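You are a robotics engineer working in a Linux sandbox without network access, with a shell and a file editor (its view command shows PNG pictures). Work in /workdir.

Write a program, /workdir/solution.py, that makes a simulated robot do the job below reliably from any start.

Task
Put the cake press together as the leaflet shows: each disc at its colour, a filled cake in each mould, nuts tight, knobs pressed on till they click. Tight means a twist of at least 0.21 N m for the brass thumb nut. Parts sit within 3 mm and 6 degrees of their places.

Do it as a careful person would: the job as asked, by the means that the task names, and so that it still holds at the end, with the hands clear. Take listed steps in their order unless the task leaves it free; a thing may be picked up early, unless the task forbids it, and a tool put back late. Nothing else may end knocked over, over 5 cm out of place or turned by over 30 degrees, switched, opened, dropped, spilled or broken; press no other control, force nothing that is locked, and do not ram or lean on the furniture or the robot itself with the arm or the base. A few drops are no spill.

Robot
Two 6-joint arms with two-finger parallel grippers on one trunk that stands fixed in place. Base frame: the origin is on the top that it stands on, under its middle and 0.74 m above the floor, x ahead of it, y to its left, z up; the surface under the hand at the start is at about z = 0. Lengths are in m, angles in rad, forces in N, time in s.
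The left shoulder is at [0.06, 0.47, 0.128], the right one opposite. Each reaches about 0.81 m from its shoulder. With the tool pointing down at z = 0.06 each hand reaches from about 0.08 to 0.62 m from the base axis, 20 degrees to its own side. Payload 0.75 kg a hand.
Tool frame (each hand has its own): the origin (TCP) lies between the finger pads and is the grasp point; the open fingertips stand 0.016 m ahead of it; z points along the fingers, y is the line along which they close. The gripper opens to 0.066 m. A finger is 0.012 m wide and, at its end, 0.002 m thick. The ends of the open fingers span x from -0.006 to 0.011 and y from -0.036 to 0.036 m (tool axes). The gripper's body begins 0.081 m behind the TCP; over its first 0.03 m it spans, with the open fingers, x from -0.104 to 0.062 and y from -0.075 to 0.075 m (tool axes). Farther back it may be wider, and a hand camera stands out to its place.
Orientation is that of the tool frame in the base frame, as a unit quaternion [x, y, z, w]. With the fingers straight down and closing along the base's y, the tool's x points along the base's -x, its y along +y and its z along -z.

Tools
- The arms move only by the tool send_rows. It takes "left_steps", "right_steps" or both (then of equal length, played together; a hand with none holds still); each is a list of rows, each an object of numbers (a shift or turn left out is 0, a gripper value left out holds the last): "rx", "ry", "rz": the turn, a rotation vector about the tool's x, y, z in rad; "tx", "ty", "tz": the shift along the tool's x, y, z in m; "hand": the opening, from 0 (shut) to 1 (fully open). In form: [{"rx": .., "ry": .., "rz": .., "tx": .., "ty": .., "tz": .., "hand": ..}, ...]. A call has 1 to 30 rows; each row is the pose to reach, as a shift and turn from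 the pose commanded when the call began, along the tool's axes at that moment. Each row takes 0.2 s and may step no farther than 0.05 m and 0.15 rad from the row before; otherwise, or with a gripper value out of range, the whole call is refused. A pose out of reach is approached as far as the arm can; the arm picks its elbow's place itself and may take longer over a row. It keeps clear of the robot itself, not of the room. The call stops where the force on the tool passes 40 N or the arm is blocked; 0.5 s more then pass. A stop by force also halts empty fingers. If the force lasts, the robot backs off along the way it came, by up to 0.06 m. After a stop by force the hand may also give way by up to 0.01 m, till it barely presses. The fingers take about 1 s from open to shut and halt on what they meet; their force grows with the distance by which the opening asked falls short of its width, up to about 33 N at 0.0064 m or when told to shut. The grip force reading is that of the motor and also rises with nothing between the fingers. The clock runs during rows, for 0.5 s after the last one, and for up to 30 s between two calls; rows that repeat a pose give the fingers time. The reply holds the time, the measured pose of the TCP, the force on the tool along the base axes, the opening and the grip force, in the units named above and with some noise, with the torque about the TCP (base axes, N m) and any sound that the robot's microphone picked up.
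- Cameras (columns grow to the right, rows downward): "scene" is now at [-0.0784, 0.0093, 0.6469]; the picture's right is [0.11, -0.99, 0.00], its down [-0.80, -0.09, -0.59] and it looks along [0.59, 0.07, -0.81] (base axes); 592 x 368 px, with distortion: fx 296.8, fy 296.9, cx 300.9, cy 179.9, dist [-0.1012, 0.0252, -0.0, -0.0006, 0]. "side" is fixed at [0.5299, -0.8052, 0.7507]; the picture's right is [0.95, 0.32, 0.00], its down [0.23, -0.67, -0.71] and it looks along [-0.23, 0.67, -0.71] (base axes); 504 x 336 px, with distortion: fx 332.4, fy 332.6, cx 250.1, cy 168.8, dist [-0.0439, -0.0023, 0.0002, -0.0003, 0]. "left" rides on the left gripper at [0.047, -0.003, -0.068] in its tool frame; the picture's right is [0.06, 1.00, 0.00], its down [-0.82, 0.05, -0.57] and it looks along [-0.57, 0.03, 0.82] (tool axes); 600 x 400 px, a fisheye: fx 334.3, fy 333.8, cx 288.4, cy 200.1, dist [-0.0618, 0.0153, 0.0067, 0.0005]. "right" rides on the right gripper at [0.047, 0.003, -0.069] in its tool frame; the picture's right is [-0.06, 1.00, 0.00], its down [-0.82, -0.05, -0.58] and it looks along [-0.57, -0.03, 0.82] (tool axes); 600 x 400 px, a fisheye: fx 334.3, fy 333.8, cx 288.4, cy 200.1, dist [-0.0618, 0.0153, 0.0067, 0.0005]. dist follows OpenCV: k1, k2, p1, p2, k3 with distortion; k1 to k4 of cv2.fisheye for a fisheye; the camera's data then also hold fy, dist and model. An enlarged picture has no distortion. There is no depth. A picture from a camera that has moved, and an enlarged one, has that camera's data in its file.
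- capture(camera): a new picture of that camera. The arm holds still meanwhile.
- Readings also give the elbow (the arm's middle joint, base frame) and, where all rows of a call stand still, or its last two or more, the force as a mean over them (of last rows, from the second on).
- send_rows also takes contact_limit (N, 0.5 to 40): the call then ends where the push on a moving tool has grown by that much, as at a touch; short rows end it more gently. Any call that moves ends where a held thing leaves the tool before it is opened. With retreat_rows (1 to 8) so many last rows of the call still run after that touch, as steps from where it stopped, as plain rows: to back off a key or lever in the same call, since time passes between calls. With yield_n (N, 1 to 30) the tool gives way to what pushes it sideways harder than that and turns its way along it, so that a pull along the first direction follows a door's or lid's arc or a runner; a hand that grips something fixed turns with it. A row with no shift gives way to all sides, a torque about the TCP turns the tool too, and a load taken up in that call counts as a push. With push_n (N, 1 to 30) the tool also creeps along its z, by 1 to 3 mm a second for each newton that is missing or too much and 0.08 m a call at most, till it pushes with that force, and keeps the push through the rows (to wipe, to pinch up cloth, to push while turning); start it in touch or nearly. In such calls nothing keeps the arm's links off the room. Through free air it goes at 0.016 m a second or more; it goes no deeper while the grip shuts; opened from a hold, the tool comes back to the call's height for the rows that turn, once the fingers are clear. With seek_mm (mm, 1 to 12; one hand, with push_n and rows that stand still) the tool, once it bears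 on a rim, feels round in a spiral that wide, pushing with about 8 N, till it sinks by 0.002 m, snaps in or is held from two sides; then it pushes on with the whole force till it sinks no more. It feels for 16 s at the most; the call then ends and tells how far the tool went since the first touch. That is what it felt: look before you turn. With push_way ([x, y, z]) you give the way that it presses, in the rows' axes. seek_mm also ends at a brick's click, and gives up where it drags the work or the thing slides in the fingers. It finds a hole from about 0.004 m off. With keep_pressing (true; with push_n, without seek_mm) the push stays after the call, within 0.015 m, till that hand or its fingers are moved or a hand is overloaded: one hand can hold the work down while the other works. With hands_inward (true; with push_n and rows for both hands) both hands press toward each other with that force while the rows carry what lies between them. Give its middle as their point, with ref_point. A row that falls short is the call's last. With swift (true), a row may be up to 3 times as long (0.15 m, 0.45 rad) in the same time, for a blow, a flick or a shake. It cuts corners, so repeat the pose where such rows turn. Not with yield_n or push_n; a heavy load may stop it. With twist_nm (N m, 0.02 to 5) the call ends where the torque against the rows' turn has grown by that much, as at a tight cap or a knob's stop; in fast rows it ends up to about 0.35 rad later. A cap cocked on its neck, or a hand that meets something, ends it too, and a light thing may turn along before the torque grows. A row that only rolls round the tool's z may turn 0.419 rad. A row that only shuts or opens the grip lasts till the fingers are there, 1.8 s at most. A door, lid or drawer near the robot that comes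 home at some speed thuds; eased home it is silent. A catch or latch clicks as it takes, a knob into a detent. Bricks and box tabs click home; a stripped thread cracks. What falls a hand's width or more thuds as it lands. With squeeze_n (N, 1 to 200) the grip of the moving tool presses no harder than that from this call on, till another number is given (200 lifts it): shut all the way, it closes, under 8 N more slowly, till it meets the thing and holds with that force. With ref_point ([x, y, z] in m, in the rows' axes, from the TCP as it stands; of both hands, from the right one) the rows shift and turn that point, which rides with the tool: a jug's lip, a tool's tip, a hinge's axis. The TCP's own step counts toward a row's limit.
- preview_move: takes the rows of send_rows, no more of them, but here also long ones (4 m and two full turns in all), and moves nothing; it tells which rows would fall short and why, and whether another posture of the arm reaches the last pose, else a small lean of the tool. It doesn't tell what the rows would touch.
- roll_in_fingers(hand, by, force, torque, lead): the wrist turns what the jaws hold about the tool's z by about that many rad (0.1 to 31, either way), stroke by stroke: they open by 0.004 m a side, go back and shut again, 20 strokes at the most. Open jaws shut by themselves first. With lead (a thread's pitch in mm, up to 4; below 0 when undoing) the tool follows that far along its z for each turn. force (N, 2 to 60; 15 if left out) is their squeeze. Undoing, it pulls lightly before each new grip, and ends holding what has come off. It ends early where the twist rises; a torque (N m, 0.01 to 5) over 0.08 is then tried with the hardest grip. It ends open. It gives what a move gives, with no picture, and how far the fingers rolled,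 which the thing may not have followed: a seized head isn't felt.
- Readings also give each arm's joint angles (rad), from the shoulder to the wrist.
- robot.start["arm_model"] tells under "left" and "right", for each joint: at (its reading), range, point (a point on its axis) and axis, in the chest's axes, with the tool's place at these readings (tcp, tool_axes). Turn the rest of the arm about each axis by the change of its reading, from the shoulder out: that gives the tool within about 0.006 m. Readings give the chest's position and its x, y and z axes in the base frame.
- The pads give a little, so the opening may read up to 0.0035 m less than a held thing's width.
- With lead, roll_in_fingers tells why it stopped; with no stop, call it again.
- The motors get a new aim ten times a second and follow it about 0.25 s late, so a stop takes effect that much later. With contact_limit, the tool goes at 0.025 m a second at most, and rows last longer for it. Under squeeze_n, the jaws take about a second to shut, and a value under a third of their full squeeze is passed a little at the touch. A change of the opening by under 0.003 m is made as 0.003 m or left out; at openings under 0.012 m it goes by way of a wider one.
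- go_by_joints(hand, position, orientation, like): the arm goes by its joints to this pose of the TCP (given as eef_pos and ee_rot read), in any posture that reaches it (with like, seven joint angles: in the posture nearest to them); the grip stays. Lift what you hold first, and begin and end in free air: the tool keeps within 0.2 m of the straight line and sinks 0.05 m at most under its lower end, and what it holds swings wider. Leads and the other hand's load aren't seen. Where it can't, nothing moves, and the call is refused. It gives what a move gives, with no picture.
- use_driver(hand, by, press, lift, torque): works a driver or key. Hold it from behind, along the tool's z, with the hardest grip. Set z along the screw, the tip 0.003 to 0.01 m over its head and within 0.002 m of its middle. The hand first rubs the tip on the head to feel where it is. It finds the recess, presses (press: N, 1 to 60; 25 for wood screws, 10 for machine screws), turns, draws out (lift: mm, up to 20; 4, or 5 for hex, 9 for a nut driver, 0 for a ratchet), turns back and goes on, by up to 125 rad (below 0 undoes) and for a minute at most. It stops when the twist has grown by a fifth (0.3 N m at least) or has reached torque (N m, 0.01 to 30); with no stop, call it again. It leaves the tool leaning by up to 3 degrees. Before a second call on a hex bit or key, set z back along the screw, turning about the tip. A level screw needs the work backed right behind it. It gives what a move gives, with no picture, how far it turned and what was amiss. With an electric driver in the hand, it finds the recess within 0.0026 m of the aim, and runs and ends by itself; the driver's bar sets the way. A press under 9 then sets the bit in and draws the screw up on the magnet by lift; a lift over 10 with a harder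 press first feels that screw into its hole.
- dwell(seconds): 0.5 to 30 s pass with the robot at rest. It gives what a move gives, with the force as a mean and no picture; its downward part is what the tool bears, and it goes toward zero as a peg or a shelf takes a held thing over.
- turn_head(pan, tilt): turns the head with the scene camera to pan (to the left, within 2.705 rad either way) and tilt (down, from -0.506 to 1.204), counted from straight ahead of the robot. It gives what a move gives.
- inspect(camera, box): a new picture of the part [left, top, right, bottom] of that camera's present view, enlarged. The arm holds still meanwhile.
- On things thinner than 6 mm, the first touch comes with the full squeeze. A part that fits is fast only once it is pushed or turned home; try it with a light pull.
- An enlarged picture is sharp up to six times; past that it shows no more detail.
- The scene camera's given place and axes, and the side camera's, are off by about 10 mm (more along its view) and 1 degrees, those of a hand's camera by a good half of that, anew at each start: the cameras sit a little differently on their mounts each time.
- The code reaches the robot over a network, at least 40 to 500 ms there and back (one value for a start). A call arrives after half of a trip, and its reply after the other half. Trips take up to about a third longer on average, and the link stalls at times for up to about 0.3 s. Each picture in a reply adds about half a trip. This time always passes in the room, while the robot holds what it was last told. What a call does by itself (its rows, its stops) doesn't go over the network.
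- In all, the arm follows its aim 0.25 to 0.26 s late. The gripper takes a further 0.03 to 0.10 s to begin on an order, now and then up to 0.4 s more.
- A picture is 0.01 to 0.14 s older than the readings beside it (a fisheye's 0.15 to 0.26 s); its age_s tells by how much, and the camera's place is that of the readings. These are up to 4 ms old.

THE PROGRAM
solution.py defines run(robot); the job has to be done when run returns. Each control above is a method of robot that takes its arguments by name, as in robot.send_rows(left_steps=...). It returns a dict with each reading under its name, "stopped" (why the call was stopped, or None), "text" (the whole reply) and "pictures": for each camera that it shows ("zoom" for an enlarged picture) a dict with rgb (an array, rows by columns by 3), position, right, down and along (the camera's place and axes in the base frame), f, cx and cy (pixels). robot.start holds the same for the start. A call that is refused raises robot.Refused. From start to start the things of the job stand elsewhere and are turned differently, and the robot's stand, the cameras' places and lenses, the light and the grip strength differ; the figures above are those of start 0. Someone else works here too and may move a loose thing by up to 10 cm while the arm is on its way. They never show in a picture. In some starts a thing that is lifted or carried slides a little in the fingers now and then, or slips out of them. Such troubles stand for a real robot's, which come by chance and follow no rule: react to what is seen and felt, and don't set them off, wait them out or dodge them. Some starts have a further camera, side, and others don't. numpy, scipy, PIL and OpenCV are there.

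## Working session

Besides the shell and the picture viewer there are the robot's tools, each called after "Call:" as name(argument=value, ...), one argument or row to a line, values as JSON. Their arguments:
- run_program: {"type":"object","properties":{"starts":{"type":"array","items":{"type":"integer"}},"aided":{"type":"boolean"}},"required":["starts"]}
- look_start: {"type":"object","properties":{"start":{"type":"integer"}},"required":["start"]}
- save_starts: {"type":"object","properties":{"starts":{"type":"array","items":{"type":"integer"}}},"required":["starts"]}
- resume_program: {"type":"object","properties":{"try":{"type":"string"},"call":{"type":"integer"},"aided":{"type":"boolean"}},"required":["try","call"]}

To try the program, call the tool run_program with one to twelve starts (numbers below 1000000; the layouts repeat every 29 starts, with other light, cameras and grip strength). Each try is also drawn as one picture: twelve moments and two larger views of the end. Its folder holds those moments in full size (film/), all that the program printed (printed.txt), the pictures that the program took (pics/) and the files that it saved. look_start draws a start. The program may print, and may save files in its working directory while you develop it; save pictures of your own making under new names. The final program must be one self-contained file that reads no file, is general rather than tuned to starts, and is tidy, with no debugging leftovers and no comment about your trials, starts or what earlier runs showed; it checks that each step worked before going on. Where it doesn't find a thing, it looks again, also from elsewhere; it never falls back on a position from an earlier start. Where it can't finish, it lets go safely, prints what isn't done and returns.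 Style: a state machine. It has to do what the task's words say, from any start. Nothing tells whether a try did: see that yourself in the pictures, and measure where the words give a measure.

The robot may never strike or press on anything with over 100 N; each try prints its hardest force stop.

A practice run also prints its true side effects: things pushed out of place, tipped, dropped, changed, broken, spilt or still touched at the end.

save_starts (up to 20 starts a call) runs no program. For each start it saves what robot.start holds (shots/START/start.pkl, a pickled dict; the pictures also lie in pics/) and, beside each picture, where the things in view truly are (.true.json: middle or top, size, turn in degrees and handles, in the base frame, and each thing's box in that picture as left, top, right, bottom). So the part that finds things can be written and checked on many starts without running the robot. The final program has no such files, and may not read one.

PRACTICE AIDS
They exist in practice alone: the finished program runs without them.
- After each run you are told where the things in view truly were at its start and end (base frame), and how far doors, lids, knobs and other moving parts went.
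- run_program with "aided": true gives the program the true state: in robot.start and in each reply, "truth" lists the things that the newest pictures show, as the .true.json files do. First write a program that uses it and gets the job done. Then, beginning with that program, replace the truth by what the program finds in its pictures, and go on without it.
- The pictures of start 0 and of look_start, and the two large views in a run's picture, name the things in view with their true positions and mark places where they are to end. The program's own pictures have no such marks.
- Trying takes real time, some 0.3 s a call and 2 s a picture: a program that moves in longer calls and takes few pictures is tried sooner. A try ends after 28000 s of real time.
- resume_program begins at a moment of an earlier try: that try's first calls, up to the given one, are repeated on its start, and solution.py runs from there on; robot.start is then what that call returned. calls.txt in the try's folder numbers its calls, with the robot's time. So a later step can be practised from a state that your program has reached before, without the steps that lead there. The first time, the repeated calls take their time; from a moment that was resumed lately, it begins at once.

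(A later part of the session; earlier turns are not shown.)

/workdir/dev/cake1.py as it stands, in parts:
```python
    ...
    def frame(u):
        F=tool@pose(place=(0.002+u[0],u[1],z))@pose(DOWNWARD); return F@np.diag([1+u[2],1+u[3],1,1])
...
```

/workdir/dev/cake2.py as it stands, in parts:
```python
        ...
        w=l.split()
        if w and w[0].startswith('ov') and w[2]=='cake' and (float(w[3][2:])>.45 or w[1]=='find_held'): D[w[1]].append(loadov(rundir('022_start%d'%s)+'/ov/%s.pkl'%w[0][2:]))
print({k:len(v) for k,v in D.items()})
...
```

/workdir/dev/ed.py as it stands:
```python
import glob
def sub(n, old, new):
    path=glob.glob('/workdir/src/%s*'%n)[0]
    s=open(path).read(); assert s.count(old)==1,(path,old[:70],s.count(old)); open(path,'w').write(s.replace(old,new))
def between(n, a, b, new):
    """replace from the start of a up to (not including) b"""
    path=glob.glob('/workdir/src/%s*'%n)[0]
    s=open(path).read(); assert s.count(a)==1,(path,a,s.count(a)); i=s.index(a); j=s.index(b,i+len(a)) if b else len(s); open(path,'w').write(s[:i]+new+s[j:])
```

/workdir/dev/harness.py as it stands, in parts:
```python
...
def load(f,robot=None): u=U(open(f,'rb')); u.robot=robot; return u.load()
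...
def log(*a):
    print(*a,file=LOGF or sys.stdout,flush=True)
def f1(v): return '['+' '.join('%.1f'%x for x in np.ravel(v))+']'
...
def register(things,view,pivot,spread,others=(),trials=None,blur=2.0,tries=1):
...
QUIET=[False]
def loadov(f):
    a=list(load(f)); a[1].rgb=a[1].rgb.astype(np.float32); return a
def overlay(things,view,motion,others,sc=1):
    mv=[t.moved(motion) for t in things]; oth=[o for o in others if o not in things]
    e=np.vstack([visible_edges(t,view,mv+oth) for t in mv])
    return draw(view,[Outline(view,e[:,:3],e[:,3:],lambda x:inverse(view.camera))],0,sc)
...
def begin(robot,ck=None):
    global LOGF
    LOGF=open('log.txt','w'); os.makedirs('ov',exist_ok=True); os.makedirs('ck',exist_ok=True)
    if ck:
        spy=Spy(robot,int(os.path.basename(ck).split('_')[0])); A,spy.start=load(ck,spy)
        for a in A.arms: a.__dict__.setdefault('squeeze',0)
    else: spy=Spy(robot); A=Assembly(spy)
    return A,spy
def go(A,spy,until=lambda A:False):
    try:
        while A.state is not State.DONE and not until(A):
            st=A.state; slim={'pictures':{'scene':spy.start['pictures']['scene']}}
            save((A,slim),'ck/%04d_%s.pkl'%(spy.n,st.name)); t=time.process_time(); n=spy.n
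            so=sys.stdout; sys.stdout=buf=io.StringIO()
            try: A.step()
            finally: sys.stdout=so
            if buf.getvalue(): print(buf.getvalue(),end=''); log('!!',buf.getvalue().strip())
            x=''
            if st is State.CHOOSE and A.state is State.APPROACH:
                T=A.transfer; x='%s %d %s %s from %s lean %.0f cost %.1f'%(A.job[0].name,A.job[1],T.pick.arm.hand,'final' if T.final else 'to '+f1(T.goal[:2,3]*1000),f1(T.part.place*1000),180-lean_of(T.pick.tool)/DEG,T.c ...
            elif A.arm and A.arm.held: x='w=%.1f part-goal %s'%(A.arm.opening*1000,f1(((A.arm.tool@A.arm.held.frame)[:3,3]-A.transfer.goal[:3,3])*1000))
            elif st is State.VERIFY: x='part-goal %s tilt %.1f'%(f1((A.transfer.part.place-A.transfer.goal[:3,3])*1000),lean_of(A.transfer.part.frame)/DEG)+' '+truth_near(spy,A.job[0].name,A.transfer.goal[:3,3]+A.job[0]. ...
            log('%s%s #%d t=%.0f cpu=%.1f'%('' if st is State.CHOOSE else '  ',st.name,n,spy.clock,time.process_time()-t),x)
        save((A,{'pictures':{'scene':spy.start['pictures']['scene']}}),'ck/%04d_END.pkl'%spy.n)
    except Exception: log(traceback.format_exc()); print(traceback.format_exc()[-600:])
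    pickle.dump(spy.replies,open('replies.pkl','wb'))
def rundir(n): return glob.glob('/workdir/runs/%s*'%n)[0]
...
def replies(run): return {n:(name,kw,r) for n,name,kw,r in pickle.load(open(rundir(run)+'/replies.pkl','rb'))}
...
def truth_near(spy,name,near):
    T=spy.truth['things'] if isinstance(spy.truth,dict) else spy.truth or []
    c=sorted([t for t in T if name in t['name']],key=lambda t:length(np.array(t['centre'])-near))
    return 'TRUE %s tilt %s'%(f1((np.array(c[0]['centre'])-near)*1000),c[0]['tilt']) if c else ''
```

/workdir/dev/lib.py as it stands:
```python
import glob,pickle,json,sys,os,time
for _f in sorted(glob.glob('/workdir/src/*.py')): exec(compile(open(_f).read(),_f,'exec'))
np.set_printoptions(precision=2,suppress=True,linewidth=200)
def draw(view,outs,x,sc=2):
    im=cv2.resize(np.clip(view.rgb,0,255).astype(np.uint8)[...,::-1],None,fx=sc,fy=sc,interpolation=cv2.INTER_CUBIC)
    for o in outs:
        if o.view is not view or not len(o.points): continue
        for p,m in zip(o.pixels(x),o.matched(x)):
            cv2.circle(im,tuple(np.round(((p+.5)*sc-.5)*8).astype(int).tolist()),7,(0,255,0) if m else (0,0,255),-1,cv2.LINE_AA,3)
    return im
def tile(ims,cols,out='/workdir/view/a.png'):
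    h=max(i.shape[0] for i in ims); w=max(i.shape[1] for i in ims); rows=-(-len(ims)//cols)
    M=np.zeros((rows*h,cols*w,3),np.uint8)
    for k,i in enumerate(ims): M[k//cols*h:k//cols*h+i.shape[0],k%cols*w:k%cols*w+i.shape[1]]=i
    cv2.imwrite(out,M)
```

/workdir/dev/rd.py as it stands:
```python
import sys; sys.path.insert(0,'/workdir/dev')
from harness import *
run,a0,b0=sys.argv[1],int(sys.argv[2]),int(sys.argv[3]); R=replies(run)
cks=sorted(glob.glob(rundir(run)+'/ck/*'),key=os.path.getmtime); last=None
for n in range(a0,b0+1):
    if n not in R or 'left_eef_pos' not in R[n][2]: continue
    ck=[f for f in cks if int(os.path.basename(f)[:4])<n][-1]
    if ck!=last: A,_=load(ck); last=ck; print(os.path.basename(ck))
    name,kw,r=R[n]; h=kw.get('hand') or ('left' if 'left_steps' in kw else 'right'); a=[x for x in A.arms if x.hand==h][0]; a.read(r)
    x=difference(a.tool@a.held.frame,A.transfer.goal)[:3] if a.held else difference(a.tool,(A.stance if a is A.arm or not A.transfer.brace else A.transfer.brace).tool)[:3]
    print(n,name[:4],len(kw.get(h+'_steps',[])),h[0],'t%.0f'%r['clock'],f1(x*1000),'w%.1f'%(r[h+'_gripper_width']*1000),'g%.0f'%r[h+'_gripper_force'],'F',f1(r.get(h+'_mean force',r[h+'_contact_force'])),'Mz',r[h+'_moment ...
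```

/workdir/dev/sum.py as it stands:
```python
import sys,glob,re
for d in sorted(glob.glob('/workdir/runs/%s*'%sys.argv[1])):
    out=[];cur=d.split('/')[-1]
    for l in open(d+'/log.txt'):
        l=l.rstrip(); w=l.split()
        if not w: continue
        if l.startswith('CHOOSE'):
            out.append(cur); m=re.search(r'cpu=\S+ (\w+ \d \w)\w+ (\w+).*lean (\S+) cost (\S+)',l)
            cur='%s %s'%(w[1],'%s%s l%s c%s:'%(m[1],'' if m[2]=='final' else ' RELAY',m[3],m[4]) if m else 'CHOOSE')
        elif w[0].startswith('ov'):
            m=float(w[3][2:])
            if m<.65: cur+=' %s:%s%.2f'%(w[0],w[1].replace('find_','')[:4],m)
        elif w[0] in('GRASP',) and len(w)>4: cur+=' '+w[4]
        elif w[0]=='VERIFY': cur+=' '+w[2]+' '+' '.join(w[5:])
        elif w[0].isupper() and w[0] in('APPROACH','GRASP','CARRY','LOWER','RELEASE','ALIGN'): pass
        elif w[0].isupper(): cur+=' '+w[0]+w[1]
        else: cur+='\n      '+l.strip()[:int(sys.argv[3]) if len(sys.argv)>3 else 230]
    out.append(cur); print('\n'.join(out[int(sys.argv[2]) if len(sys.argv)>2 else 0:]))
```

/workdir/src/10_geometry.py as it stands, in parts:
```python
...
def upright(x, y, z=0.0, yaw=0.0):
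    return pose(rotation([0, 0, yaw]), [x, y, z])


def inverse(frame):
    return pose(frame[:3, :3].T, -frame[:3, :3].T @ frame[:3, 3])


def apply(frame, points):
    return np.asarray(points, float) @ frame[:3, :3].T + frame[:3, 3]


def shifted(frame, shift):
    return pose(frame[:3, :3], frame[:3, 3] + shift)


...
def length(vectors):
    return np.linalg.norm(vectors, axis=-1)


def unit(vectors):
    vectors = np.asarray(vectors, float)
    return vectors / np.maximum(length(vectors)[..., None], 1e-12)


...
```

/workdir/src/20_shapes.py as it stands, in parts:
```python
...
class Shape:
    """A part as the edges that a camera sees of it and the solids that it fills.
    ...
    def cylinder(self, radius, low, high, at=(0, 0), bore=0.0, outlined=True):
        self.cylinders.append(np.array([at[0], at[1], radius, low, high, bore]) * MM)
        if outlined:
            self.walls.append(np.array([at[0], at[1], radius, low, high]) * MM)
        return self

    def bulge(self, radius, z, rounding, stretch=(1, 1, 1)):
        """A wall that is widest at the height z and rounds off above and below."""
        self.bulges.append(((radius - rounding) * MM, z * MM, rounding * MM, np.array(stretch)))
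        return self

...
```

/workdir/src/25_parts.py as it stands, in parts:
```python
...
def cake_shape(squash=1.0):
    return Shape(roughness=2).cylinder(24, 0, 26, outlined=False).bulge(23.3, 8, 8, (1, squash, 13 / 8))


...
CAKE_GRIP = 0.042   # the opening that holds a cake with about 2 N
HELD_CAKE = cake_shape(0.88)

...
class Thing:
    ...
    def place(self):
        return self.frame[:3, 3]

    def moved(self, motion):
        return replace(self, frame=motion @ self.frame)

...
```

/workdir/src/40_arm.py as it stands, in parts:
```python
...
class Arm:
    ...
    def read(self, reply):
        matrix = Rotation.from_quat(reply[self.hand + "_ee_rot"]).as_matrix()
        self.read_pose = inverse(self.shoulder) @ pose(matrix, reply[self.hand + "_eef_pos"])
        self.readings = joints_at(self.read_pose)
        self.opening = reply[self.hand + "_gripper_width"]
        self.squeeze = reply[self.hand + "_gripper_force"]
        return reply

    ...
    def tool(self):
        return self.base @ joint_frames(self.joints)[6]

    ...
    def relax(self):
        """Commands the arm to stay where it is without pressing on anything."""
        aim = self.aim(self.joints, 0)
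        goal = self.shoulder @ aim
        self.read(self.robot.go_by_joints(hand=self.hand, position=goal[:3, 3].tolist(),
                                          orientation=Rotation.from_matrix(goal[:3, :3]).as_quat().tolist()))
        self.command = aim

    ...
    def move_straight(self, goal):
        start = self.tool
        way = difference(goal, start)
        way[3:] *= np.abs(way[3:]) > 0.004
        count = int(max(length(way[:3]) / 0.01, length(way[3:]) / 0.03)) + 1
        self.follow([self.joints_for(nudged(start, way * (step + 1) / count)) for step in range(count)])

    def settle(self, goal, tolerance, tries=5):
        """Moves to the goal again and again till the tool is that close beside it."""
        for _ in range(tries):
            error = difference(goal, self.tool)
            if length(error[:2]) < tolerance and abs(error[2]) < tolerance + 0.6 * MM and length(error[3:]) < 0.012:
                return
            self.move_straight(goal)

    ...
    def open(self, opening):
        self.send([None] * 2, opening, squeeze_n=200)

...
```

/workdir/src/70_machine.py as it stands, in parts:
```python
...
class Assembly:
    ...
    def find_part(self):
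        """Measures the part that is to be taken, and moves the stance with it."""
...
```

```bash
cd /workdir; python3 dev/sum.py 024
```

```text
024_start1
#212 cake 0 r l20 c3.0:
      #224 send_rows: stopped in row 1 (right hand): the held thing left the tool; the commanded pose is now the measured one
      !! Setback in GRASP: the right arm was stopped: stopped in row 1 (right hand): the held thing left the tool; the commanded pose is now the measured one w=42.1 RECOVER#224 ov5:held0.63 ov7:held0.61 t=499 [0.9 -3.4 -1.0] tilt 0.0 TRUE [2.6 -3.1 0.0] tilt 0
#240 cake 1 r l0 c0.0:
      #249 send_rows: stopped in row 2 (right hand): the held thing left the tool; the commanded pose is now the measured one w=42.2 t=551 [-1.8 -1.5 -0.7] tilt 0.0 TRUE [-1.3 -1.1 0.0] tilt 0
#266 cake 2 r l0 c0.0:
      #274 send_rows: stopped in row 2 (right hand): the held thing left the tool; the commanded pose is now the measured one w=41.4 ov23:held0.60 ov25:held0.60 t=600 [-1.0 -3.8 0.1] tilt 0.0 TRUE [-0.3 -4.1 0.0] tilt 0
#292 plunger 0 l l10 c2.9: w=10.7 t=661 [-0.1 0.8 -2.8] tilt 0.4 TRUE [0.6 0.9 0.0] tilt 0
#318 plunger 1 r l0 c0.0: w=10.7 t=716 [-0.5 0.0 -2.0] tilt 0.7 TRUE [0.7 -0.1 0.0] tilt 0
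#343 plunger 2 r l0 c0.0: w=10.7 t=763 [0.3 -0.8 -2.4] tilt 0.2 TRUE [0.7 -1.1 0.0] tilt 0
#367 bar 0 l l0 c4.1: w=31.8
      #385 send_rows: stopped in row 6 (left hand): the held thing left the tool; the commanded pose is now the measured one
      !! Setback in CARRY: the left arm was stopped: stopped in row 6 (left hand): the held thing left the tool; the commanded pose is now the measured one RECOVER#385 SURVEY#387 CALIBRATE#399 SEARCH#399
#399 bar 0 l l0 c1.5: w=31.7 ov61:plat0.00 ov63:plat0.00 t=884 [0.3 0.5 0.3] tilt 0.3 TRUE [0.7 -0.1 0.0] tilt 0
#424 nut 0 r RELAY l0 c4.2: ov68:part0.61 w=29.0 ov69:held0.63 ov70:held0.63 t=932 [-0.1 0.1 0.0] tilt 0.0
#445 nut 0 l l0 c0.1: ov73:part0.63 w=29.0 ov74:held0.59 ov76:held0.64 ov79:regr0.62 ov80:regr0.57 ov81:regr0.52 ov82:regr0.56 ov83:regr0.56 ov84:regr0.57 ov85:regr0.61
      #514 send_rows: stopped in row 19 (left hand): the torque grew by the amount asked; the commanded pose is now the measured one SCREW#471 ov86:regr0.53 TIGHTEN#514 ov88:veri0.63 t=1142 [0.5 0.2 -0.5] tilt 0.0
#538 nut 1 r l0 c0.0: ov90:part0.61 w=28.2 ov91:held0.56 ov93:held0.62 ov95:held0.64 ov96:regr0.53 ov97:regr0.56 ov98:regr0.53 ov99:regr0.59 ov100:regr0.53 ov101:regr0.57 ov102:regr0.56
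      #605 send_rows: stopped in row 19 (right hand): the torque grew by the amount asked; the commanded pose is now the measured one SCREW#563 ov103:regr0.59 TIGHTEN#605 ov104:plat0.57 ov105:veri0.63 t=1366 [-0.1 0.3 -0.6] tilt 0.0
#638 knob 0 l l0 c0.2: ov106:part0.61 w=30.7 ov113:plat0.59 t=1427 [3.6 0.1 0.9] tilt 0.0 TRUE [0.6 0.9 3.5] tilt 0 ov115:plat0.64 BRACE_ROD#663
      #681 send_rows: heard: snap PRESS#674 t=1494 [1.2 -1.6 0.2] tilt 0.0 TRUE [1.6 -1.1 1.5] tilt 0
#691 knob 1 l l0 c0.3: ov118:part0.55 w=30.6 t=1546 [0.1 -0.2 1.1] tilt 0.0 TRUE [0.7 -0.1 3.5] tilt 0 BRACE_ROD#717
      #742 send_rows: heard: snap PRESS#729 t=1626 [-0.6 -0.7 -0.1] tilt 0.0 TRUE [-0.3 -1.1 1.5] tilt 0
#752 knob 2 l RELAY l0 c4.7:
      #756 send_rows: left hand out of reach, approached as far as the arm can: row 17 (row 17: the arm would meet the robot's body; short by 0.009 m and 0.0 rad)
      #759 send_rows: left hand out of reach, approached as far as the arm can: row 2 (row 2: the arm would meet the robot's body; short by 0.003 m and 0.0 rad)
      #761 send_rows: left hand out of reach, approached as far as the arm can: row 2 (row 2: the arm would meet the robot's body; short by 0.005 m and 0.0 rad)
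      #763 send_rows: left hand out of reach, approached as far as the arm can: row 2 (row 2: the arm would meet the robot's body; short by 0.005 m and 0.0 rad)
      #765 send_rows: left hand out of reach, approached as far as the arm can: row 2 (row 2: the arm would meet the robot's body; short by 0.005 m and 0.0 rad)
      #767 send_rows: left hand out of reach, approached as far as the arm can: row 2 (row 2: the arm would meet the robot's body; short by 0.004 m and 0.0 rad) ov131:part0.60
      #770 send_rows: left hand out of reach, approached as far as the arm can: row 2 (row 2: the arm would meet the robot's body; short by 0.005 m and 0.0 rad)
      #772 send_rows: left hand out of reach, approached as far as the arm can: row 2 (row 2: the arm would meet the robot's body; short by 0.006 m and 0.0 rad)
      #774 send_rows: left hand out of reach, approached as far as the arm can: row 2 (row 2: the arm would meet the robot's body; short by 0.006 m and 0.0 rad)
      #776 send_rows: left hand out of reach, approached as far as the arm can: row 2 (row 2: the arm would meet the robot's body; short by 0.005 m and 0.0 rad)
      #778 send_rows: left hand out of reach, approached as far as the arm can: row 2 (row 2: the arm would meet the robot's body; short by 0.007 m and 0.017 rad)
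      !! Setback in GRASP: the fingers missed the knob RECOVER#780 SURVEY#782 CALIBRATE#794 SEARCH#794
#794 knob 2 l RELAY l0 c4.7:
      #798 send_rows: left hand out of reach, approached as far as the arm can: row 16 (row 16: the arm would meet the robot's body; short by 0.003 m and 0.0 rad)
      #801 send_rows: left hand out of reach, approached as far as the arm can: row 2 (row 2: the arm would meet the robot's body; short by 0.004 m and 0.0 rad)
      #803 send_rows: left hand out of reach, approached as far as the arm can: row 2 (row 2: the arm would meet the robot's body; short by 0.004 m and 0.0 rad)
      #805 send_rows: left hand out of reach, approached as far as the arm can: row 2 (row 2: the arm would meet the robot's body; short by 0.006 m and 0.0 rad)
      #807 send_rows: left hand out of reach, approached as far as the arm can: row 2 (row 2: the arm would meet the robot's body; short by 0.005 m and 0.0 rad)
      #809 send_rows: left hand out of reach, approached as far as the arm can: row 2 (row 2: the arm would meet the robot's body; short by 0.005 m and 0.0 rad)
      #812 send_rows: left hand out of reach, approached as far as the arm can: row 2 (row 2: the arm would meet the robot's body; short by 0.005 m and 0.0 rad)
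      #814 send_rows: left hand out of reach, approached as far as the arm can: row 2 (row 2: the arm would meet the robot's body; short by 0.005 m and 0.0 rad)
      #816 send_rows: left hand out of reach, approached as far as the arm can: row 2 (row 2: the arm would meet the robot's body; short by 0.006 m and 0.0 rad)
      #818 send_rows: left hand out of reach, approached as far as the arm can: row 2 (row 2: the arm would meet the robot's body; short by 0.006 m and 0.0 rad)
      #820 send_rows: left hand out of reach, approached as far as the arm can: row 2 (row 2: the arm would meet the robot's body; short by 0.005 m and 0.0 rad)
      !! Setback in GRASP: the fingers missed the knob RECOVER#822 SURVEY#824 CALIBRATE#836 SEARCH#836
#836 knob 2 l RELAY l0 c4.7:
      #840 send_rows: left hand out of reach, approached as far as the arm can: row 17 (row 17: the arm would meet the robot's body; short by 0.012 m and 0.0 rad)
      #843 send_rows: left hand out of reach, approached as far as the arm can: row 2 (row 2: the arm would meet the robot's body; short by 0.005 m and 0.0 rad)
      #845 send_rows: left hand out of reach, approached as far as the arm can: row 2 (row 2: the arm would meet the robot's body; short by 0.005 m and 0.0 rad)
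      #847 send_rows: left hand out of reach, approached as far as the arm can: row 2 (row 2: the arm would meet the robot's body; short by 0.004 m and 0.0 rad)
      #849 send_rows: left hand out of reach, approached as far as the arm can: row 2 (row 2: the arm would meet the robot's body; short by 0.004 m and 0.0 rad)
      #851 send_rows: left hand out of reach, approached as far as the arm can: row 2 (row 2: the arm would meet the robot's body; short by 0.005 m and 0.0 rad) ov135:part0.64
      #854 send_rows: left hand out of reach, approached as far as the arm can: row 2 (row 2: the arm would meet the robot's body; short by 0.005 m and 0.0 rad)
      #856 send_rows: left hand out of reach, approached as far as the arm can: row 2 (row 2: the arm would meet the robot's body; short by 0.005 m and 0.0 rad)
      #858 send_rows: left hand out of reach, approached as far as the arm can: row 2 (row 2: the arm would meet the robot's body; short by 0.005 m and 0.0 rad)
      #860 send_rows: left hand out of reach, approached as far as the arm can: row 2 (row 2: the arm would meet the robot's body; short by 0.006 m and 0.0 rad)
      #862 send_rows: left hand out of reach, approached as far as the arm can: row 2 (row 2: the arm would meet the robot's body; short by 0.005 m and 0.0 rad)
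      !! Setback in GRASP: the fingers missed the knob RECOVER#864 SURVEY#866 CALIBRATE#878 SEARCH#878
#878 knob 2 l RELAY l0 c4.7:
      #882 send_rows: left hand out of reach, approached as far as the arm can: row 16 (row 16: the arm would meet the robot's body; short by 0.003 m and 0.0 rad)
      #885 send_rows: left hand out of reach, approached as far as the arm can: row 2 (row 2: the arm would meet the robot's body; short by 0.003 m and 0.0 rad)
      #887 send_rows: left hand out of reach, approached as far as the arm can: row 2 (row 2: the arm would meet the robot's body; short by 0.005 m and 0.0 rad)
      #889 send_rows: left hand out of reach, approached as far as the arm can: row 2 (row 2: the arm would meet the robot's body; short by 0.005 m and 0.0 rad)
      #891 send_rows: left hand out of reach, approached as far as the arm can: row 2 (row 2: the arm would meet the robot's body; short by 0.005 m and 0.0 rad)
      #893 send_rows: left hand out of reach, approached as far as the arm can: row 2 (row 2: the arm would meet the robot's body; short by 0.004 m and 0.0 rad)
      #896 send_rows: left hand out of reach, approached as far as the arm can: row 2 (row 2: the arm would meet the robot's body; short by 0.006 m and 0.0 rad)
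      #898 send_rows: left hand out of reach, approached as far as the arm can: row 2 (row 2: the arm would meet the robot's body; short by 0.005 m and 0.0 rad)
      #900 send_rows: left hand out of reach, approached as far as the arm can: row 2 (row 2: the arm would meet the robot's body; short by 0.006 m and 0.0 rad)
      #902 send_rows: left hand out of reach, approached as far as the arm can: row 2 (row 2: the arm would meet the robot's body; short by 0.006 m and 0.0 rad)
      #904 send_rows: left hand out of reach, approached as far as the arm can: row 2 (row 2: the arm would meet the robot's body; short by 0.005 m and 0.0 rad)
      !! Setback in GRASP: the fingers missed the knob RECOVER#906 SURVEY#908 CALIBRATE#920 SEARCH#920
#920 knob 2 l RELAY l0 c4.7:
      #924 send_rows: left hand out of reach, approached as far as the arm can: row 16 (row 16: the arm would meet the robot's body; short by 0.003 m and 0.0 rad)
      #927 send_rows: left hand out of reach, approached as far as the arm can: row 2 (row 2: the arm would meet the robot's body; short by 0.005 m and 0.0 rad)
      #929 send_rows: left hand out of reach, approached as far as the arm can: row 2 (row 2: the arm would meet the robot's body; short by 0.005 m and 0.0 rad)
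      #931 send_rows: left hand out of reach, approached as far as the arm can: row 2 (row 2: the arm would meet the robot's body; short by 0.005 m and 0.0 rad)
      #933 send_rows: left hand out of reach, approached as far as the arm can: row 2 (row 2: the arm would meet the robot's body; short by 0.005 m and 0.0 rad)
      #935 send_rows: left hand out of reach, approached as far as the arm can: row 2 (row 2: the arm would meet the robot's body; short by 0.006 m and 0.0 rad)
      #938 send_rows: left hand out of reach, approached as far as the arm can: row 2 (row 2: the arm would meet the robot's body; short by 0.005 m and 0.0 rad)
      #940 send_rows: left hand out of reach, approached as far as the arm can: row 2 (row 2: the arm would meet the robot's body; short by 0.005 m and 0.0 rad)
      #942 send_rows: left hand out of reach, approached as far as the arm can: row 2 (row 2: the arm would meet the robot's body; short by 0.005 m and 0.0 rad)
      #944 send_rows: left hand out of reach, approached as far as the arm can: row 2 (row 2: the arm would meet the robot's body; short by 0.006 m and 0.0 rad)
      #946 send_rows: left hand out of reach, approached as far as the arm can: row 2 (row 2: the arm would meet the robot's body; short by 0.005 m and 0.0 rad)
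      !! Setback in GRASP: the fingers missed the knob RECOVER#948 SURVEY#950 CALIBRATE#962 SEARCH#962
#962 knob 2 l RELAY l0 c4.7:
      #966 send_rows: left hand out of reach, approached as far as the arm can: row 17 (row 17: the arm would meet the robot's body; short by 0.011 m and 0.0 rad)
      #969 send_rows: left hand out of reach, approached as far as the arm can: row 2 (row 2: the arm would meet the robot's body; short by 0.004 m and 0.0 rad)
      #971 send_rows: left hand out of reach, approached as far as the arm can: row 2 (row 2: the arm would meet the robot's body; short by 0.004 m and 0.0 rad)
      #973 send_rows: left hand out of reach, approached as far as the arm can: row 2 (row 2: the arm would meet the robot's body; short by 0.005 m and 0.0 rad)
      #975 send_rows: left hand out of reach, approached as far as the arm can: row 2 (row 2: the arm would meet the robot's body; short by 0.005 m and 0.0 rad)
      #977 send_rows: left hand out of reach, approached as far as the arm can: row 2 (row 2: the arm would meet the robot's body; short by 0.005 m and 0.0 rad)
      #980 send_rows: left hand out of reach, approached as far as the arm can: row 2 (row 2: the arm would meet the robot's body; short by 0.006 m and 0.017 rad)
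      #982 send_rows: left hand out of reach, approached as far as the arm can: row 1 (row 1: the arm would meet the robot's body; short by 0.004 m and 0.017 rad)
      #984 send_rows: left hand out of reach, approached as far as the arm can: row 2 (row 2: the arm would meet the robot's body; short by 0.007 m and 0.017 rad)
      #986 send_rows: left hand out of reach, approached as far as the arm can: row 2 (row 2: the arm would meet the robot's body; short by 0.006 m and 0.017 rad)
      #988 send_rows: left hand out of reach, approached as far as the arm can: row 2 (row 2: the arm would meet the robot's body; short by 0.006 m and 0.017 rad)
      !! Setback in GRASP: the fingers missed the knob RECOVER#990 SURVEY#992 CALIBRATE#1004 SEARCH#1004
#1004 CHOOSE
      !! Not done: knob 3 GIVE_UP#1004
```

```bash
cd /workdir/dev
python3 - <<'EOF'
s=open('sum.py').read()
s=s.replace("        else: cur+=","        elif 'out of reach' in l: cur+='' if cur.endswith('OOR') else ' '+w[0]+('body' if 'body' in l else '')+'OOR'\n        elif 'torque grew' in l: pass\n        elif w[0][0]=='#' and 'left the tool' in l and 'heard' not in l: cur+=' '+w[0]+'LEFT'\n        elif l.endswith('heard: snap'): cur+=' snap'\n        elif w[0]=='!!': cur+='\\n   '+l[:110].replace('Setback in ','')\n        else: cur+=")
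s=s.replace("if m<.65:","if m<.5:").replace("'RELEASE','ALIGN')","'RELEASE','ALIGN','CALIBRATE','RECOVER')")
open('sum.py','w').write(s)
EOF
cat > tr.py <<'EOF'
from harness import *
run,name,a0,b0=sys.argv[1],sys.argv[2],int(sys.argv[3]),int(sys.argv[4]); R=replies(run)
cks=sorted(glob.glob(rundir(run)+'/ck/*'),key=os.path.getmtime); last=None
for n in range(a0,b0+1):
    if n not in R: continue
    ck=[f for f in cks if int(os.path.basename(f)[:4])<n][-1]
    if ck!=last: A,_=load(ck); last=ck
    nm,kw,r=R[n]; a=A.arm
    if 'left_eef_pos' in r: a.read(r)
    if nm=='capture' and r.get('truth'):
        class S: truth=r['truth']
        p=a.held.moved(a.tool) if a.held else A.transfer.part; c=apply(p.frame,p.kind.height/2*UP)
        print(n,os.path.basename(ck)[5:-4],'part-goal',f1((p.place-A.transfer.goal[:3,3])*1000),'true-belief',truth_near(S,name,c),'toolx',f1(a.tool[:2,0]),f1(a.held.frame[:3,3]*1000) if a.held else '')
EOF
python3 tr.py 024 cake 212 292; python3 rd.py 024 284 291;  python3 rd.py 024 378 387; python3 tr.py 024 bar 370 412
```

```text
219 APPROACH part-goal [52.6 -454.7 -26.0] true-belief TRUE [1.0 -0.3 0.0] tilt 0 toolx [-1.0 0.0] 
221 APPROACH part-goal [52.6 -454.7 -26.0] true-belief TRUE [1.0 -0.3 0.0] tilt 0 toolx [-1.0 0.0] 
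226 CARRY part-goal [49.5 -454.7 -25.4] true-belief TRUE [5.1 0.7 0.4] tilt 0 toolx [-0.9 -0.3] [9.6 0.0 31.4]
230 ALIGN part-goal [-1.1 0.4 47.1] true-belief TRUE [1.7 1.6 -0.1] tilt 0 toolx [-0.3 -0.9] [9.3 -0.0 31.4]
236 ALIGN part-goal [-1.0 1.3 38.7] true-belief TRUE [1.6 1.7 -0.7] tilt 1 toolx [-0.3 -0.9] [9.3 -0.0 31.4]
240 VERIFY part-goal [-0.6 0.4 21.6] true-belief TRUE [3.3 -3.5 -21.6] tilt 0 toolx [-0.3 -0.9] 
245 APPROACH part-goal [127.8 -366.2 -26.0] true-belief TRUE [0.8 0.2 0.0] tilt 0 toolx [-0.9 -0.3] 
247 APPROACH part-goal [127.8 -366.2 -26.0] true-belief TRUE [0.8 0.2 0.0] tilt 0 toolx [-0.9 -0.3] 
252 CARRY part-goal [126.2 -366.8 -10.5] true-belief TRUE [3.5 0.8 -0.5] tilt 0 toolx [-0.9 -0.3] [1.5 0.0 32.3]
255 ALIGN part-goal [0.1 0.3 47.8] true-belief TRUE [1.6 1.7 -0.8] tilt 0 toolx [-0.5 -0.9] [1.8 -0.0 32.3]
259 ALIGN part-goal [-0.5 0.0 38.4] true-belief TRUE [2.1 0.9 -0.4] tilt 0 toolx [-0.5 -0.9] [1.8 -0.0 32.3]
266 VERIFY part-goal [-0.7 -0.2 22.0] true-belief TRUE [-0.7 -0.9 -22.0] tilt 0 toolx [-0.5 -0.9] 
270 APPROACH part-goal [-21.6 -296.4 -26.0] true-belief TRUE [1.3 -0.6 -0.0] tilt 0 toolx [-0.9 -0.5] 
272 APPROACH part-goal [-21.6 -296.4 -26.0] true-belief TRUE [1.3 -0.6 -0.0] tilt 0 toolx [-0.9 -0.5] 
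277 CARRY part-goal [-23.9 -297.5 -10.3] true-belief TRUE [2.7 0.5 0.3] tilt 1 toolx [-0.9 -0.5] [1.5 0.0 32.2]
280 ALIGN part-goal [-0.0 -0.9 47.4] true-belief TRUE [1.7 1.8 -0.4] tilt 1 toolx [-0.5 -0.9] [1.8 -0.0 32.2]
286 ALIGN part-goal [-0.2 -1.3 39.0] true-belief TRUE [1.9 1.2 0.0] tilt 1 toolx [-0.5 -0.9] [1.8 -0.0 32.2]
292 VERIFY part-goal [0.1 -1.6 20.5] true-belief TRUE [-0.4 -2.5 -20.5] tilt 0 toolx [-0.5 -0.9] 
0279_ALIGN.pkl
284 send 4 r t588 [-0.2 -1.2 39.0] w41.4 g2 F [3.7 3.5 -0.1] Mz 0.0 roll 0.02
285 send 4 r t590 [-0.2 -1.3 39.0] w41.3 g3 F [0.5 0.3 -1.5] Mz 0.01 roll 0.02
287 send 4 r t592 [0.1 -0.9 38.7] w41.3 g3 F [0.1 -0.2 -1.3] Mz 0.0 roll 0.01
288 send 3 r t594 [-0.2 -0.7 38.9] w41.3 g3 F [3.4 6.3 0.4] Mz -0.04 roll 0.02
0288_LOWER.pkl
289 send 7 r t596 [0.1 -1.6 20.5] w41.3 g3 F [3.9 8.1 -0.4] Mz 0.01 roll 0.02
0289_RELEASE.pkl
290 send 2 r t598 [0.1 -1.1 -3.5] w60.2 g0 F [5.5 9.1 0.1] Mz -0.02 roll 0.02
291 send 8 r t600 [0.6 -1.2 21.4] w60.2 g0 F [2.9 4.5 1.0] Mz -0.01 roll 0.01
0377_GRASP.pkl
378 send 7 l t796 [0.1 0.9 -0.3] w45.7 g0 F [-1.4 5.9 -2.7] Mz 0.02 roll 0.25
379 send 4 l t797 [-0.6 0.7 0.1] w45.7 g0 F [-2.9 6.6 -3.0] Mz 0.02 roll 0.25
380 send 4 l t799 [-0.1 0.4 0.3] w45.7 g0 F [-3.2 7.4 -1.7] Mz 0.02 roll 0.25
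381 send 4 l t801 [-0.0 0.3 0.6] w31.8 g33 F [-1.6 5.9 -0.7] Mz 0.02 roll 0.25
382 send 6 l t803 [-0.0 0.0 14.1] w31.8 g33 F [2.2 -7.9 -2.5] Mz -0.01 roll 0.25
0382_CARRY.pkl
384 go_b 0 l t805 [-95.2 -2.2 -88.3] w31.8 g33 F [-0.4 -0.7 -3.8] Mz 0.02 roll 0.25
385 send 19 l t808 [-94.4 -2.7 -11.7] w0.0 g25 F [2.4 -7.4 3.8] Mz -0.03 roll 0.25
0385_RECOVER.pkl
386 go_b 0 l t809 [-94.4 -2.8 -11.6] w0.0 g25 F [3.2 -9.5 1.6] Mz -0.02 roll 0.25
387 send 2 l t811 [-94.4 -3.0 -11.4] w44.5 g0 F [0.1 -1.1 -1.2] Mz 0.02 roll 0.25
375 APPROACH part-goal [-91.9 14.9 -102.0] true-belief TRUE [-1.5 -99.0 -0.0] tilt 0 toolx [-1.0 -0.0] 
377 APPROACH part-goal [-91.9 14.9 -102.0] true-belief TRUE [-1.5 -99.0 -0.0] tilt 0 toolx [-1.0 -0.0] 
383 CARRY part-goal [-95.1 -2.2 -88.1] true-belief TRUE [0.8 -81.9 -4.9] tilt 3 toolx [-0.0 1.0] [1.6 0.0 19.4]Traceback (most recent call last):
  File "/workdir/dev/tr.py", line 9, in <module>
    if 'left_eef_pos' in r: a.read(r)
                            ^^^^^^
AttributeError: 'NoneType' object has no attribute 'read'
```

```bash
cd /workdir/dev; python3 rd.py 024 246 252; python3 rd.py 024 272 277; grep -A12 "CHOOSE #240" ../runs/024_start1/log.txt | cut -c1-120; python3 - <<'EOF'
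from harness import *
ims=[]
for k in (3,7,11,12,16,25):
    things,v,pivot,spread,others,trials,blur,tries=loadov(rundir('024')+'/ov/%d.pkl'%k)
    m,ma,_=lib.register(things,v,pivot,spread,others,trials,blur,tries)
    im=overlay(things,v,m,others,2); ims.append(im[100:560,340:880])
tile(ims,3)
EOF
```

```text
0240_APPROACH.pkl
246 send 7 r t515 [128.2 -446.2 -37.1] w63.1 g0 F [-0.2 0.8 -1.8] Mz -0.02 roll -0.00
0247_GRASP.pkl
248 send 7 r t518 [-0.4 -0.1 -0.6] w63.1 g0 F [3.2 1.9 -0.8] Mz -0.05 roll 0.00
249 send 2 r t520 [-0.3 -0.1 -0.5] w42.2 g2 F [2.8 1.2 -1.2] Mz 0.03 roll 0.00
250 go_b 0 r t522 [-0.3 -0.1 -0.4] w42.2 g2 F [2.9 1.7 0.6] Mz -0.04 roll 0.00
251 send 7 r t524 [0.0 0.0 14.9] w42.2 g2 F [7.2 2.5 0.8] Mz -0.01 roll -0.00
0272_GRASP.pkl
273 send 8 r t566 [-0.8 -0.2 -0.8] w60.2 g0 F [-0.7 -1.7 -3.6] Mz -0.01 roll -0.04
274 send 2 r t568 [-0.6 0.1 -0.6] w41.3 g2 F [-1.2 -0.7 -2.8] Mz 0.07 roll -0.04
275 go_b 0 r t569 [-0.8 -0.1 -0.6] w41.4 g2 F [2.5 1.9 -1.4] Mz -0.06 roll -0.04
276 send 8 r t572 [-1.0 -0.1 15.1] w41.4 g2 F [-5.0 -1.2 -3.4] Mz 0.06 roll -0.05
CHOOSE #240 t=499 cpu=0.1 cake 1 right final from [427.2 -351.2 4.0] lean 0 cost 0.0
    ov10 find_part cake m=0.91 [-1.5 -0.4 0.1 -0.0 -0.0 -0.0]
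    ov11 find_part cake m=0.84 [-0.6 -0.2 -0.0 -0.0 -0.0 -0.0]
  APPROACH #240 t=515 cpu=0.3 
    #249 send_rows: stopped in row 2 (right hand): the held thing left the tool; the commanded pose is now the measured 
  GRASP #247 t=524 cpu=0.0 w=42.2 part-goal [126.2 -366.8 -10.5]
    ov12 find_held cake m=0.71 [0.3 -0.0 -0.0 -0.0 0.0 0.0]
  CARRY #251 t=533 cpu=0.3 w=42.2 part-goal [0.1 0.3 47.8]
    ov13 find_plate plate m=0.91 [-0.0 0.5 0.1 0.0 -0.0 0.9]
    ov14 find_held cake m=0.74 [-0.1 -0.0 -0.0 -0.0 -0.0 0.0]
    ov15 find_plate plate m=0.91 [-0.1 0.1 0.3 0.0 0.0 0.8]
    ov16 find_held cake m=0.75 [0.0 -0.0 -0.0 -0.0 -0.0 0.0]
  ALIGN #254 t=544 cpu=0.2 w=42.2 part-goal [-0.5 0.3 39.7]
```

View /workdir/view/a.png

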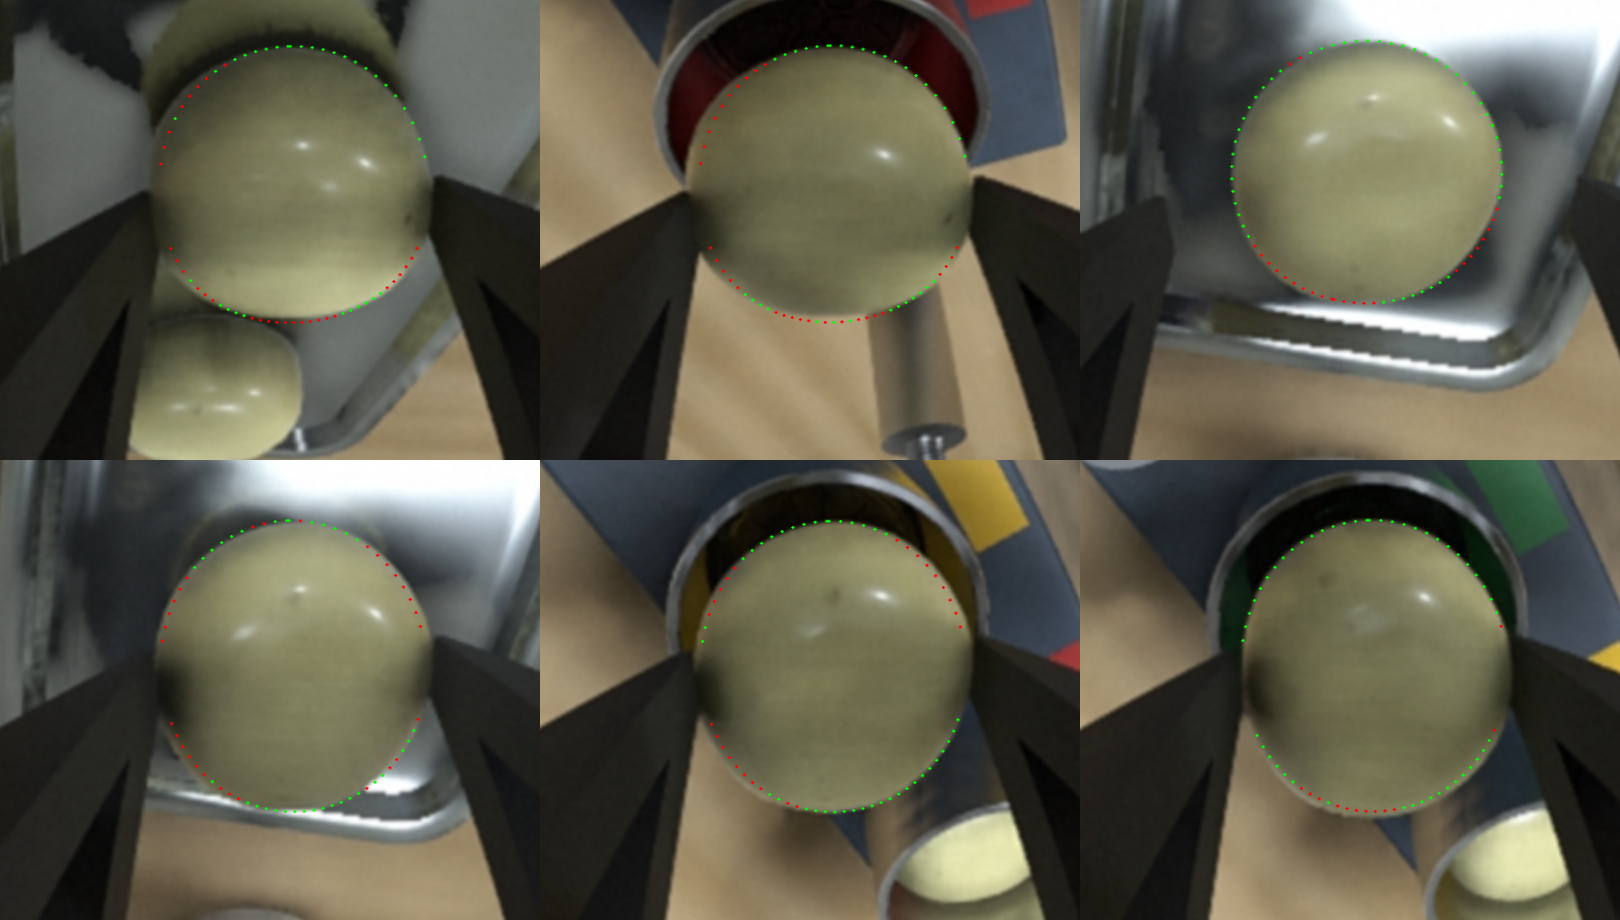

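```bash
cd /workdir/dev; cat > cake4.py <<'EOF'
from harness import *
D=[]
for run in ('023','024'):
    R=replies(run); caps=[(n,r) for n,(nm,kw,r) in sorted(R.items()) if nm=='capture' and n<295+100*(run=='023')]
    pics=sorted(f for f in glob.glob(rundir(run)+'/pics/*right.json') if 'true' not in f)
    for l in open(rundir(run)+'/log.txt'):
        w=l.split()
        if w and w[0].startswith('ov') and w[2]=='cake':
            a=loadov(rundir(run)+'/ov/%s.pkl'%w[0][2:])
            f=min(pics,key=lambda f:length(np.array(json.load(open(f))['position'])-a[1].given[:3,3]))
            k=[p for p in pics if not os.path.basename(p).startswith('000')].index(f); T=caps[k][1]['truth']; T=T['things'] if isinstance(T,dict) else T
            c=min([np.array(t['centre']) for t in T if 'cake' in t['name']],key=lambda c:length(c-a[0][0].place))
            D.append((w[1],a,c-(0.0008,0,0)))
def shape(R,r,zc,h,sy=1): return Shape(roughness=2).cylinder(24,0,25,outlined=False).bulge(R,zc*r/h,r,(1,sy,h/r))
for R,r,zc,h in ((23.3,8,13,13),(23.6,8,11,13),(23.8,8,10,13),(24,8,9,13),(24,8,9,12),(24,8,8,13),(24.2,8,8,13)):
    out={}
    for kind,(things,v,pivot,spread,others,trials,blur,tries),c in D:
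        t=replace(things[0],shape=shape(R,r,zc,h,.89 if kind=='find_held' else 1))
        if kind=='find_part': t.frame=upright(*t.place[:2],.004)
        m,ma,_=lib.register([t],v,pivot,spread,[o for o in others if o is not things[0]],trials,blur,tries)
        e=(t.moved(m).place-c)[:2]*1000; u=unit((v.camera[:3,3]-c)[:2])
        out.setdefault(kind,[]).append((ma*100,e@u,u[0]*e[1]-u[1]*e[0]))
    print(R,r,zc,h,*['%s %s sd%s'%(k[-4:],f1(np.mean(o,0)),f1(np.std(o,0))) for k,o in out.items()])
EOF
python3 cake4.py
```

```text
Traceback (most recent call last):
  File "/workdir/dev/cake4.py", line 11, in <module>
    k=[p for p in pics if not os.path.basename(p).startswith('000')].index(f); T=caps[k][1]['truth']; T=T['things'] if isinstance(T,dict) else T
                                                                                 ~~~~^^^
IndexError: list index out of range
```

```bash
cd /workdir/dev; ls ../runs/023_start1/pics | head -12 | tr '\n' ' '; ls ../runs/023_start1/pics | tail -5; head -3 ../runs/023_start1/calls.txt; sed -n 292,300p ../runs/023_start1/calls.txt | cut -c1-100
```

```text
337_right.json 337_right.png 341_right.json 341_right.png 343_right.json 343_right.png 349_right.json 349_right.png 353_right.json 353_right.png 359_right.json 359_right.png 390_right.png
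396_right.json
396_right.png
400_right.json
400_right.png
1 2.0 s go_by_joints
2 4.5 s go_by_joints
3 6.0 s turn_head
292 612.0 s capture
293 613.5 s send_rows
294 614.6 s go_by_joints
295 620.4 s send_rows
296 620.8 s capture
297 623.5 s send_rows
298 623.9 s capture
299 626.9 s send_rows
300 628.6 s send_rows
```

```bash
cd /workdir/dev; sed -i "s/if nm=='capture' and n<295+100\*(run=='023')/if nm=='capture' and kw['camera']=='right'/; s/k=\[p for p in pics if not os.path.basename(p).startswith('000')\].index(f)/k=pics.index(f)-len(pics)/; s/if 'true' not in f)$/if 'true' not in f); pics.sort(key=lambda f:int(os.path.basename(f).split('_')[0]))/" cake4.py; python3 cake4.py; ls ../runs/024_start1/pics/*right.png | wc -l
```

```text
51Traceback (most recent call last):
  File "/workdir/dev/cake4.py", line 11, in <module>
    k=pics.index(f)-len(pics); T=caps[k][1]['truth']; T=T['things'] if isinstance(T,dict) else T
                                 ~~~~^^^
IndexError: list index out of range
```

```bash
cd /workdir/dev; python3 - <<'EOF'
from harness import *
for run in ('023','024'):
    R=replies(run); print([n for n,(nm,kw,r) in sorted(R.items()) if nm=='capture' and kw['camera']=='right'][:30])
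    print(sorted(int(os.path.basename(f).split('_')[0]) for f in glob.glob(rundir(run)+'/pics/*right.png'))[:30])
print(open(rundir('023')+'/pics/337_right.json').read()[:600]); print(os.listdir(rundir('024')+'/pics')[:10])
EOF
```

```text
[296, 298]
[337, 341, 343, 349, 353, 359, 363, 368, 372, 376, 380, 386, 390, 396, 400]
[219, 221, 226, 230, 236, 240, 245, 247, 252, 255, 259, 266, 270, 272, 277, 280, 286, 292, 324, 326, 331, 334, 337, 343, 347, 349, 353, 356, 361, 367]
[259, 261, 266, 271, 277, 281, 287, 289, 294, 298, 302, 309, 313, 316, 321, 324, 330, 337, 371, 373, 378, 382, 385, 391, 395, 397, 402, 405, 410, 416]
{"position": [0.2695, -0.0182, 0.1862], "right": [-0.8235, 0.5647, -0.0549], "down": [0.4292, 0.6832, 0.5908], "along": [0.3711, 0.4629, -0.8049], "f": 334.3, "cx": 288.4, "cy": 200.1, "fy": 333.8, "dist": [-0.0618, 0.0153, 0.0067, 0.0005], "model": "fisheye", "age_s": 0.19}
['294_right.json', '753_left.json', '371_right.json', '544_left.json', '944_zoom.png', '960_left.png', '1034_left.png', '567_left.json', '391_right.json', '851_zoom.png']
```

```bash
cd /workdir/dev; sed -i "s/for run in ('023','024')/for run in ('024',)/" cake4.py; python3 cake4.py
```

```text
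23.3 8 13 13 part [90.2 2.4 -0.5] sd[3.1 0.5 0.3] held [73.7 2.5 -0.3] sd[11.6 0.6 0.4] rify [80.6 0.2 -0.1] sd[5.0 0.4 0.6]
23.6 8 11 13 part [87.0 1.4 -0.5] sd[5.3 0.3 0.3] held [70.7 1.4 -0.2] sd[5.7 0.5 0.4] rify [79.3 -0.5 -0.2] sd[5.9 0.3 0.5]
23.8 8 10 13 part [86.2 0.9 -0.5] sd[5.9 0.1 0.3] held [67.8 0.8 -0.1] sd[2.9 0.5 0.4] rify [81.1 -0.9 -0.1] sd[5.8 0.2 0.5]
24 8 9 13 part [85.2 0.3 -0.5] sd[5.2 0.1 0.3] held [67.7 0.3 -0.1] sd[4.5 0.5 0.5] rify [81.3 -1.3 -0.1] sd[5.2 0.2 0.6]
24 8 9 12 part [78.0 0.3 -0.5] sd[5.5 0.3 0.3] held [54.6 0.5 -0.1] sd[14.3 0.5 0.5] rify [79.9 -0.7 -0.6] sd[6.7 1.5 0.4]
24 8 8 13 part [79.2 -0.1 -0.6] sd[5.1 0.3 0.3] held [57.9 -0.1 -0.1] sd[14.9 0.5 0.4] rify [78.1 -0.7 0.0] sd[7.4 1.7 0.9]
24.2 8 8 13 part [83.7 -0.2 -0.5] sd[7.0 0.3 0.3] held [67.0 -0.3 -0.0] sd[5.3 0.5 0.5] rify [81.1 -0.8 -0.6] sd[5.4 1.4 0.4]
```

```bash
cd /workdir/dev; python3 - <<'EOF'
from ed import *
sub('25','bulge(23.3, 8, 8, (1, squash, 13 / 8))','bulge(24, 5.5, 8, (1, squash, 1.62))')
sub('25','cake_shape(0.88)','cake_shape(0.89)')
EOF
cat > ../solution.py <<'EOF'
import sys; sys.path.insert(0,'/workdir/dev')
from harness import *
def run(robot):
    A,spy=begin(robot,glob.glob(rundir('022_start1')+'/ck/0267_CHOOSE*')[0])
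    go(A,spy,lambda A:A.state is State.GRASP)
    arm=A.arm; part=A.transfer.part; QUIET[0]=True
    for hold,dx,slow in ((17,0,0),(17,-2,0),(17,2,0),(17,0,1),(17,-2,1),(17,2,1),(12,0,0),(12,2,0),(12,-2,0),(20,1,0),(17,1,0),(17,1,1)):
        ax=A.stance.tool[:3,:3]
        tool=shifted(A.stance.tool,(hold-17)*MM*UP-dx*MM*ax[:,0])
        arm.settle(tool,0.6*MM,2)
        arm.open(CAKE_GRIP); x0=part.moved(inverse(arm.tool)).place
        arm.move_straight(shifted(arm.tool,(40-hold)*MM*UP))
        at=apply(arm.tool,x0*(1,0,1))
        if slow:
            arm.open(0.0452); arm.open(0.0485)
        arm.open(0.060)
        arm.move_straight(shifted(A.stance.tool,0.026*UP)); A.find_part(); part.frame[2,3]=0.004; A.stance.way[:,2,3]+=0.0368-A.stance.way[0,2,3]
        log(hold,dx,slow,'in hand',f1(x0*1000),'moved',f1(((part.place-at)@ax)[:2]*1000),truth_near(spy,'cake',part.place))
EOF
```

```text
(no output)
```

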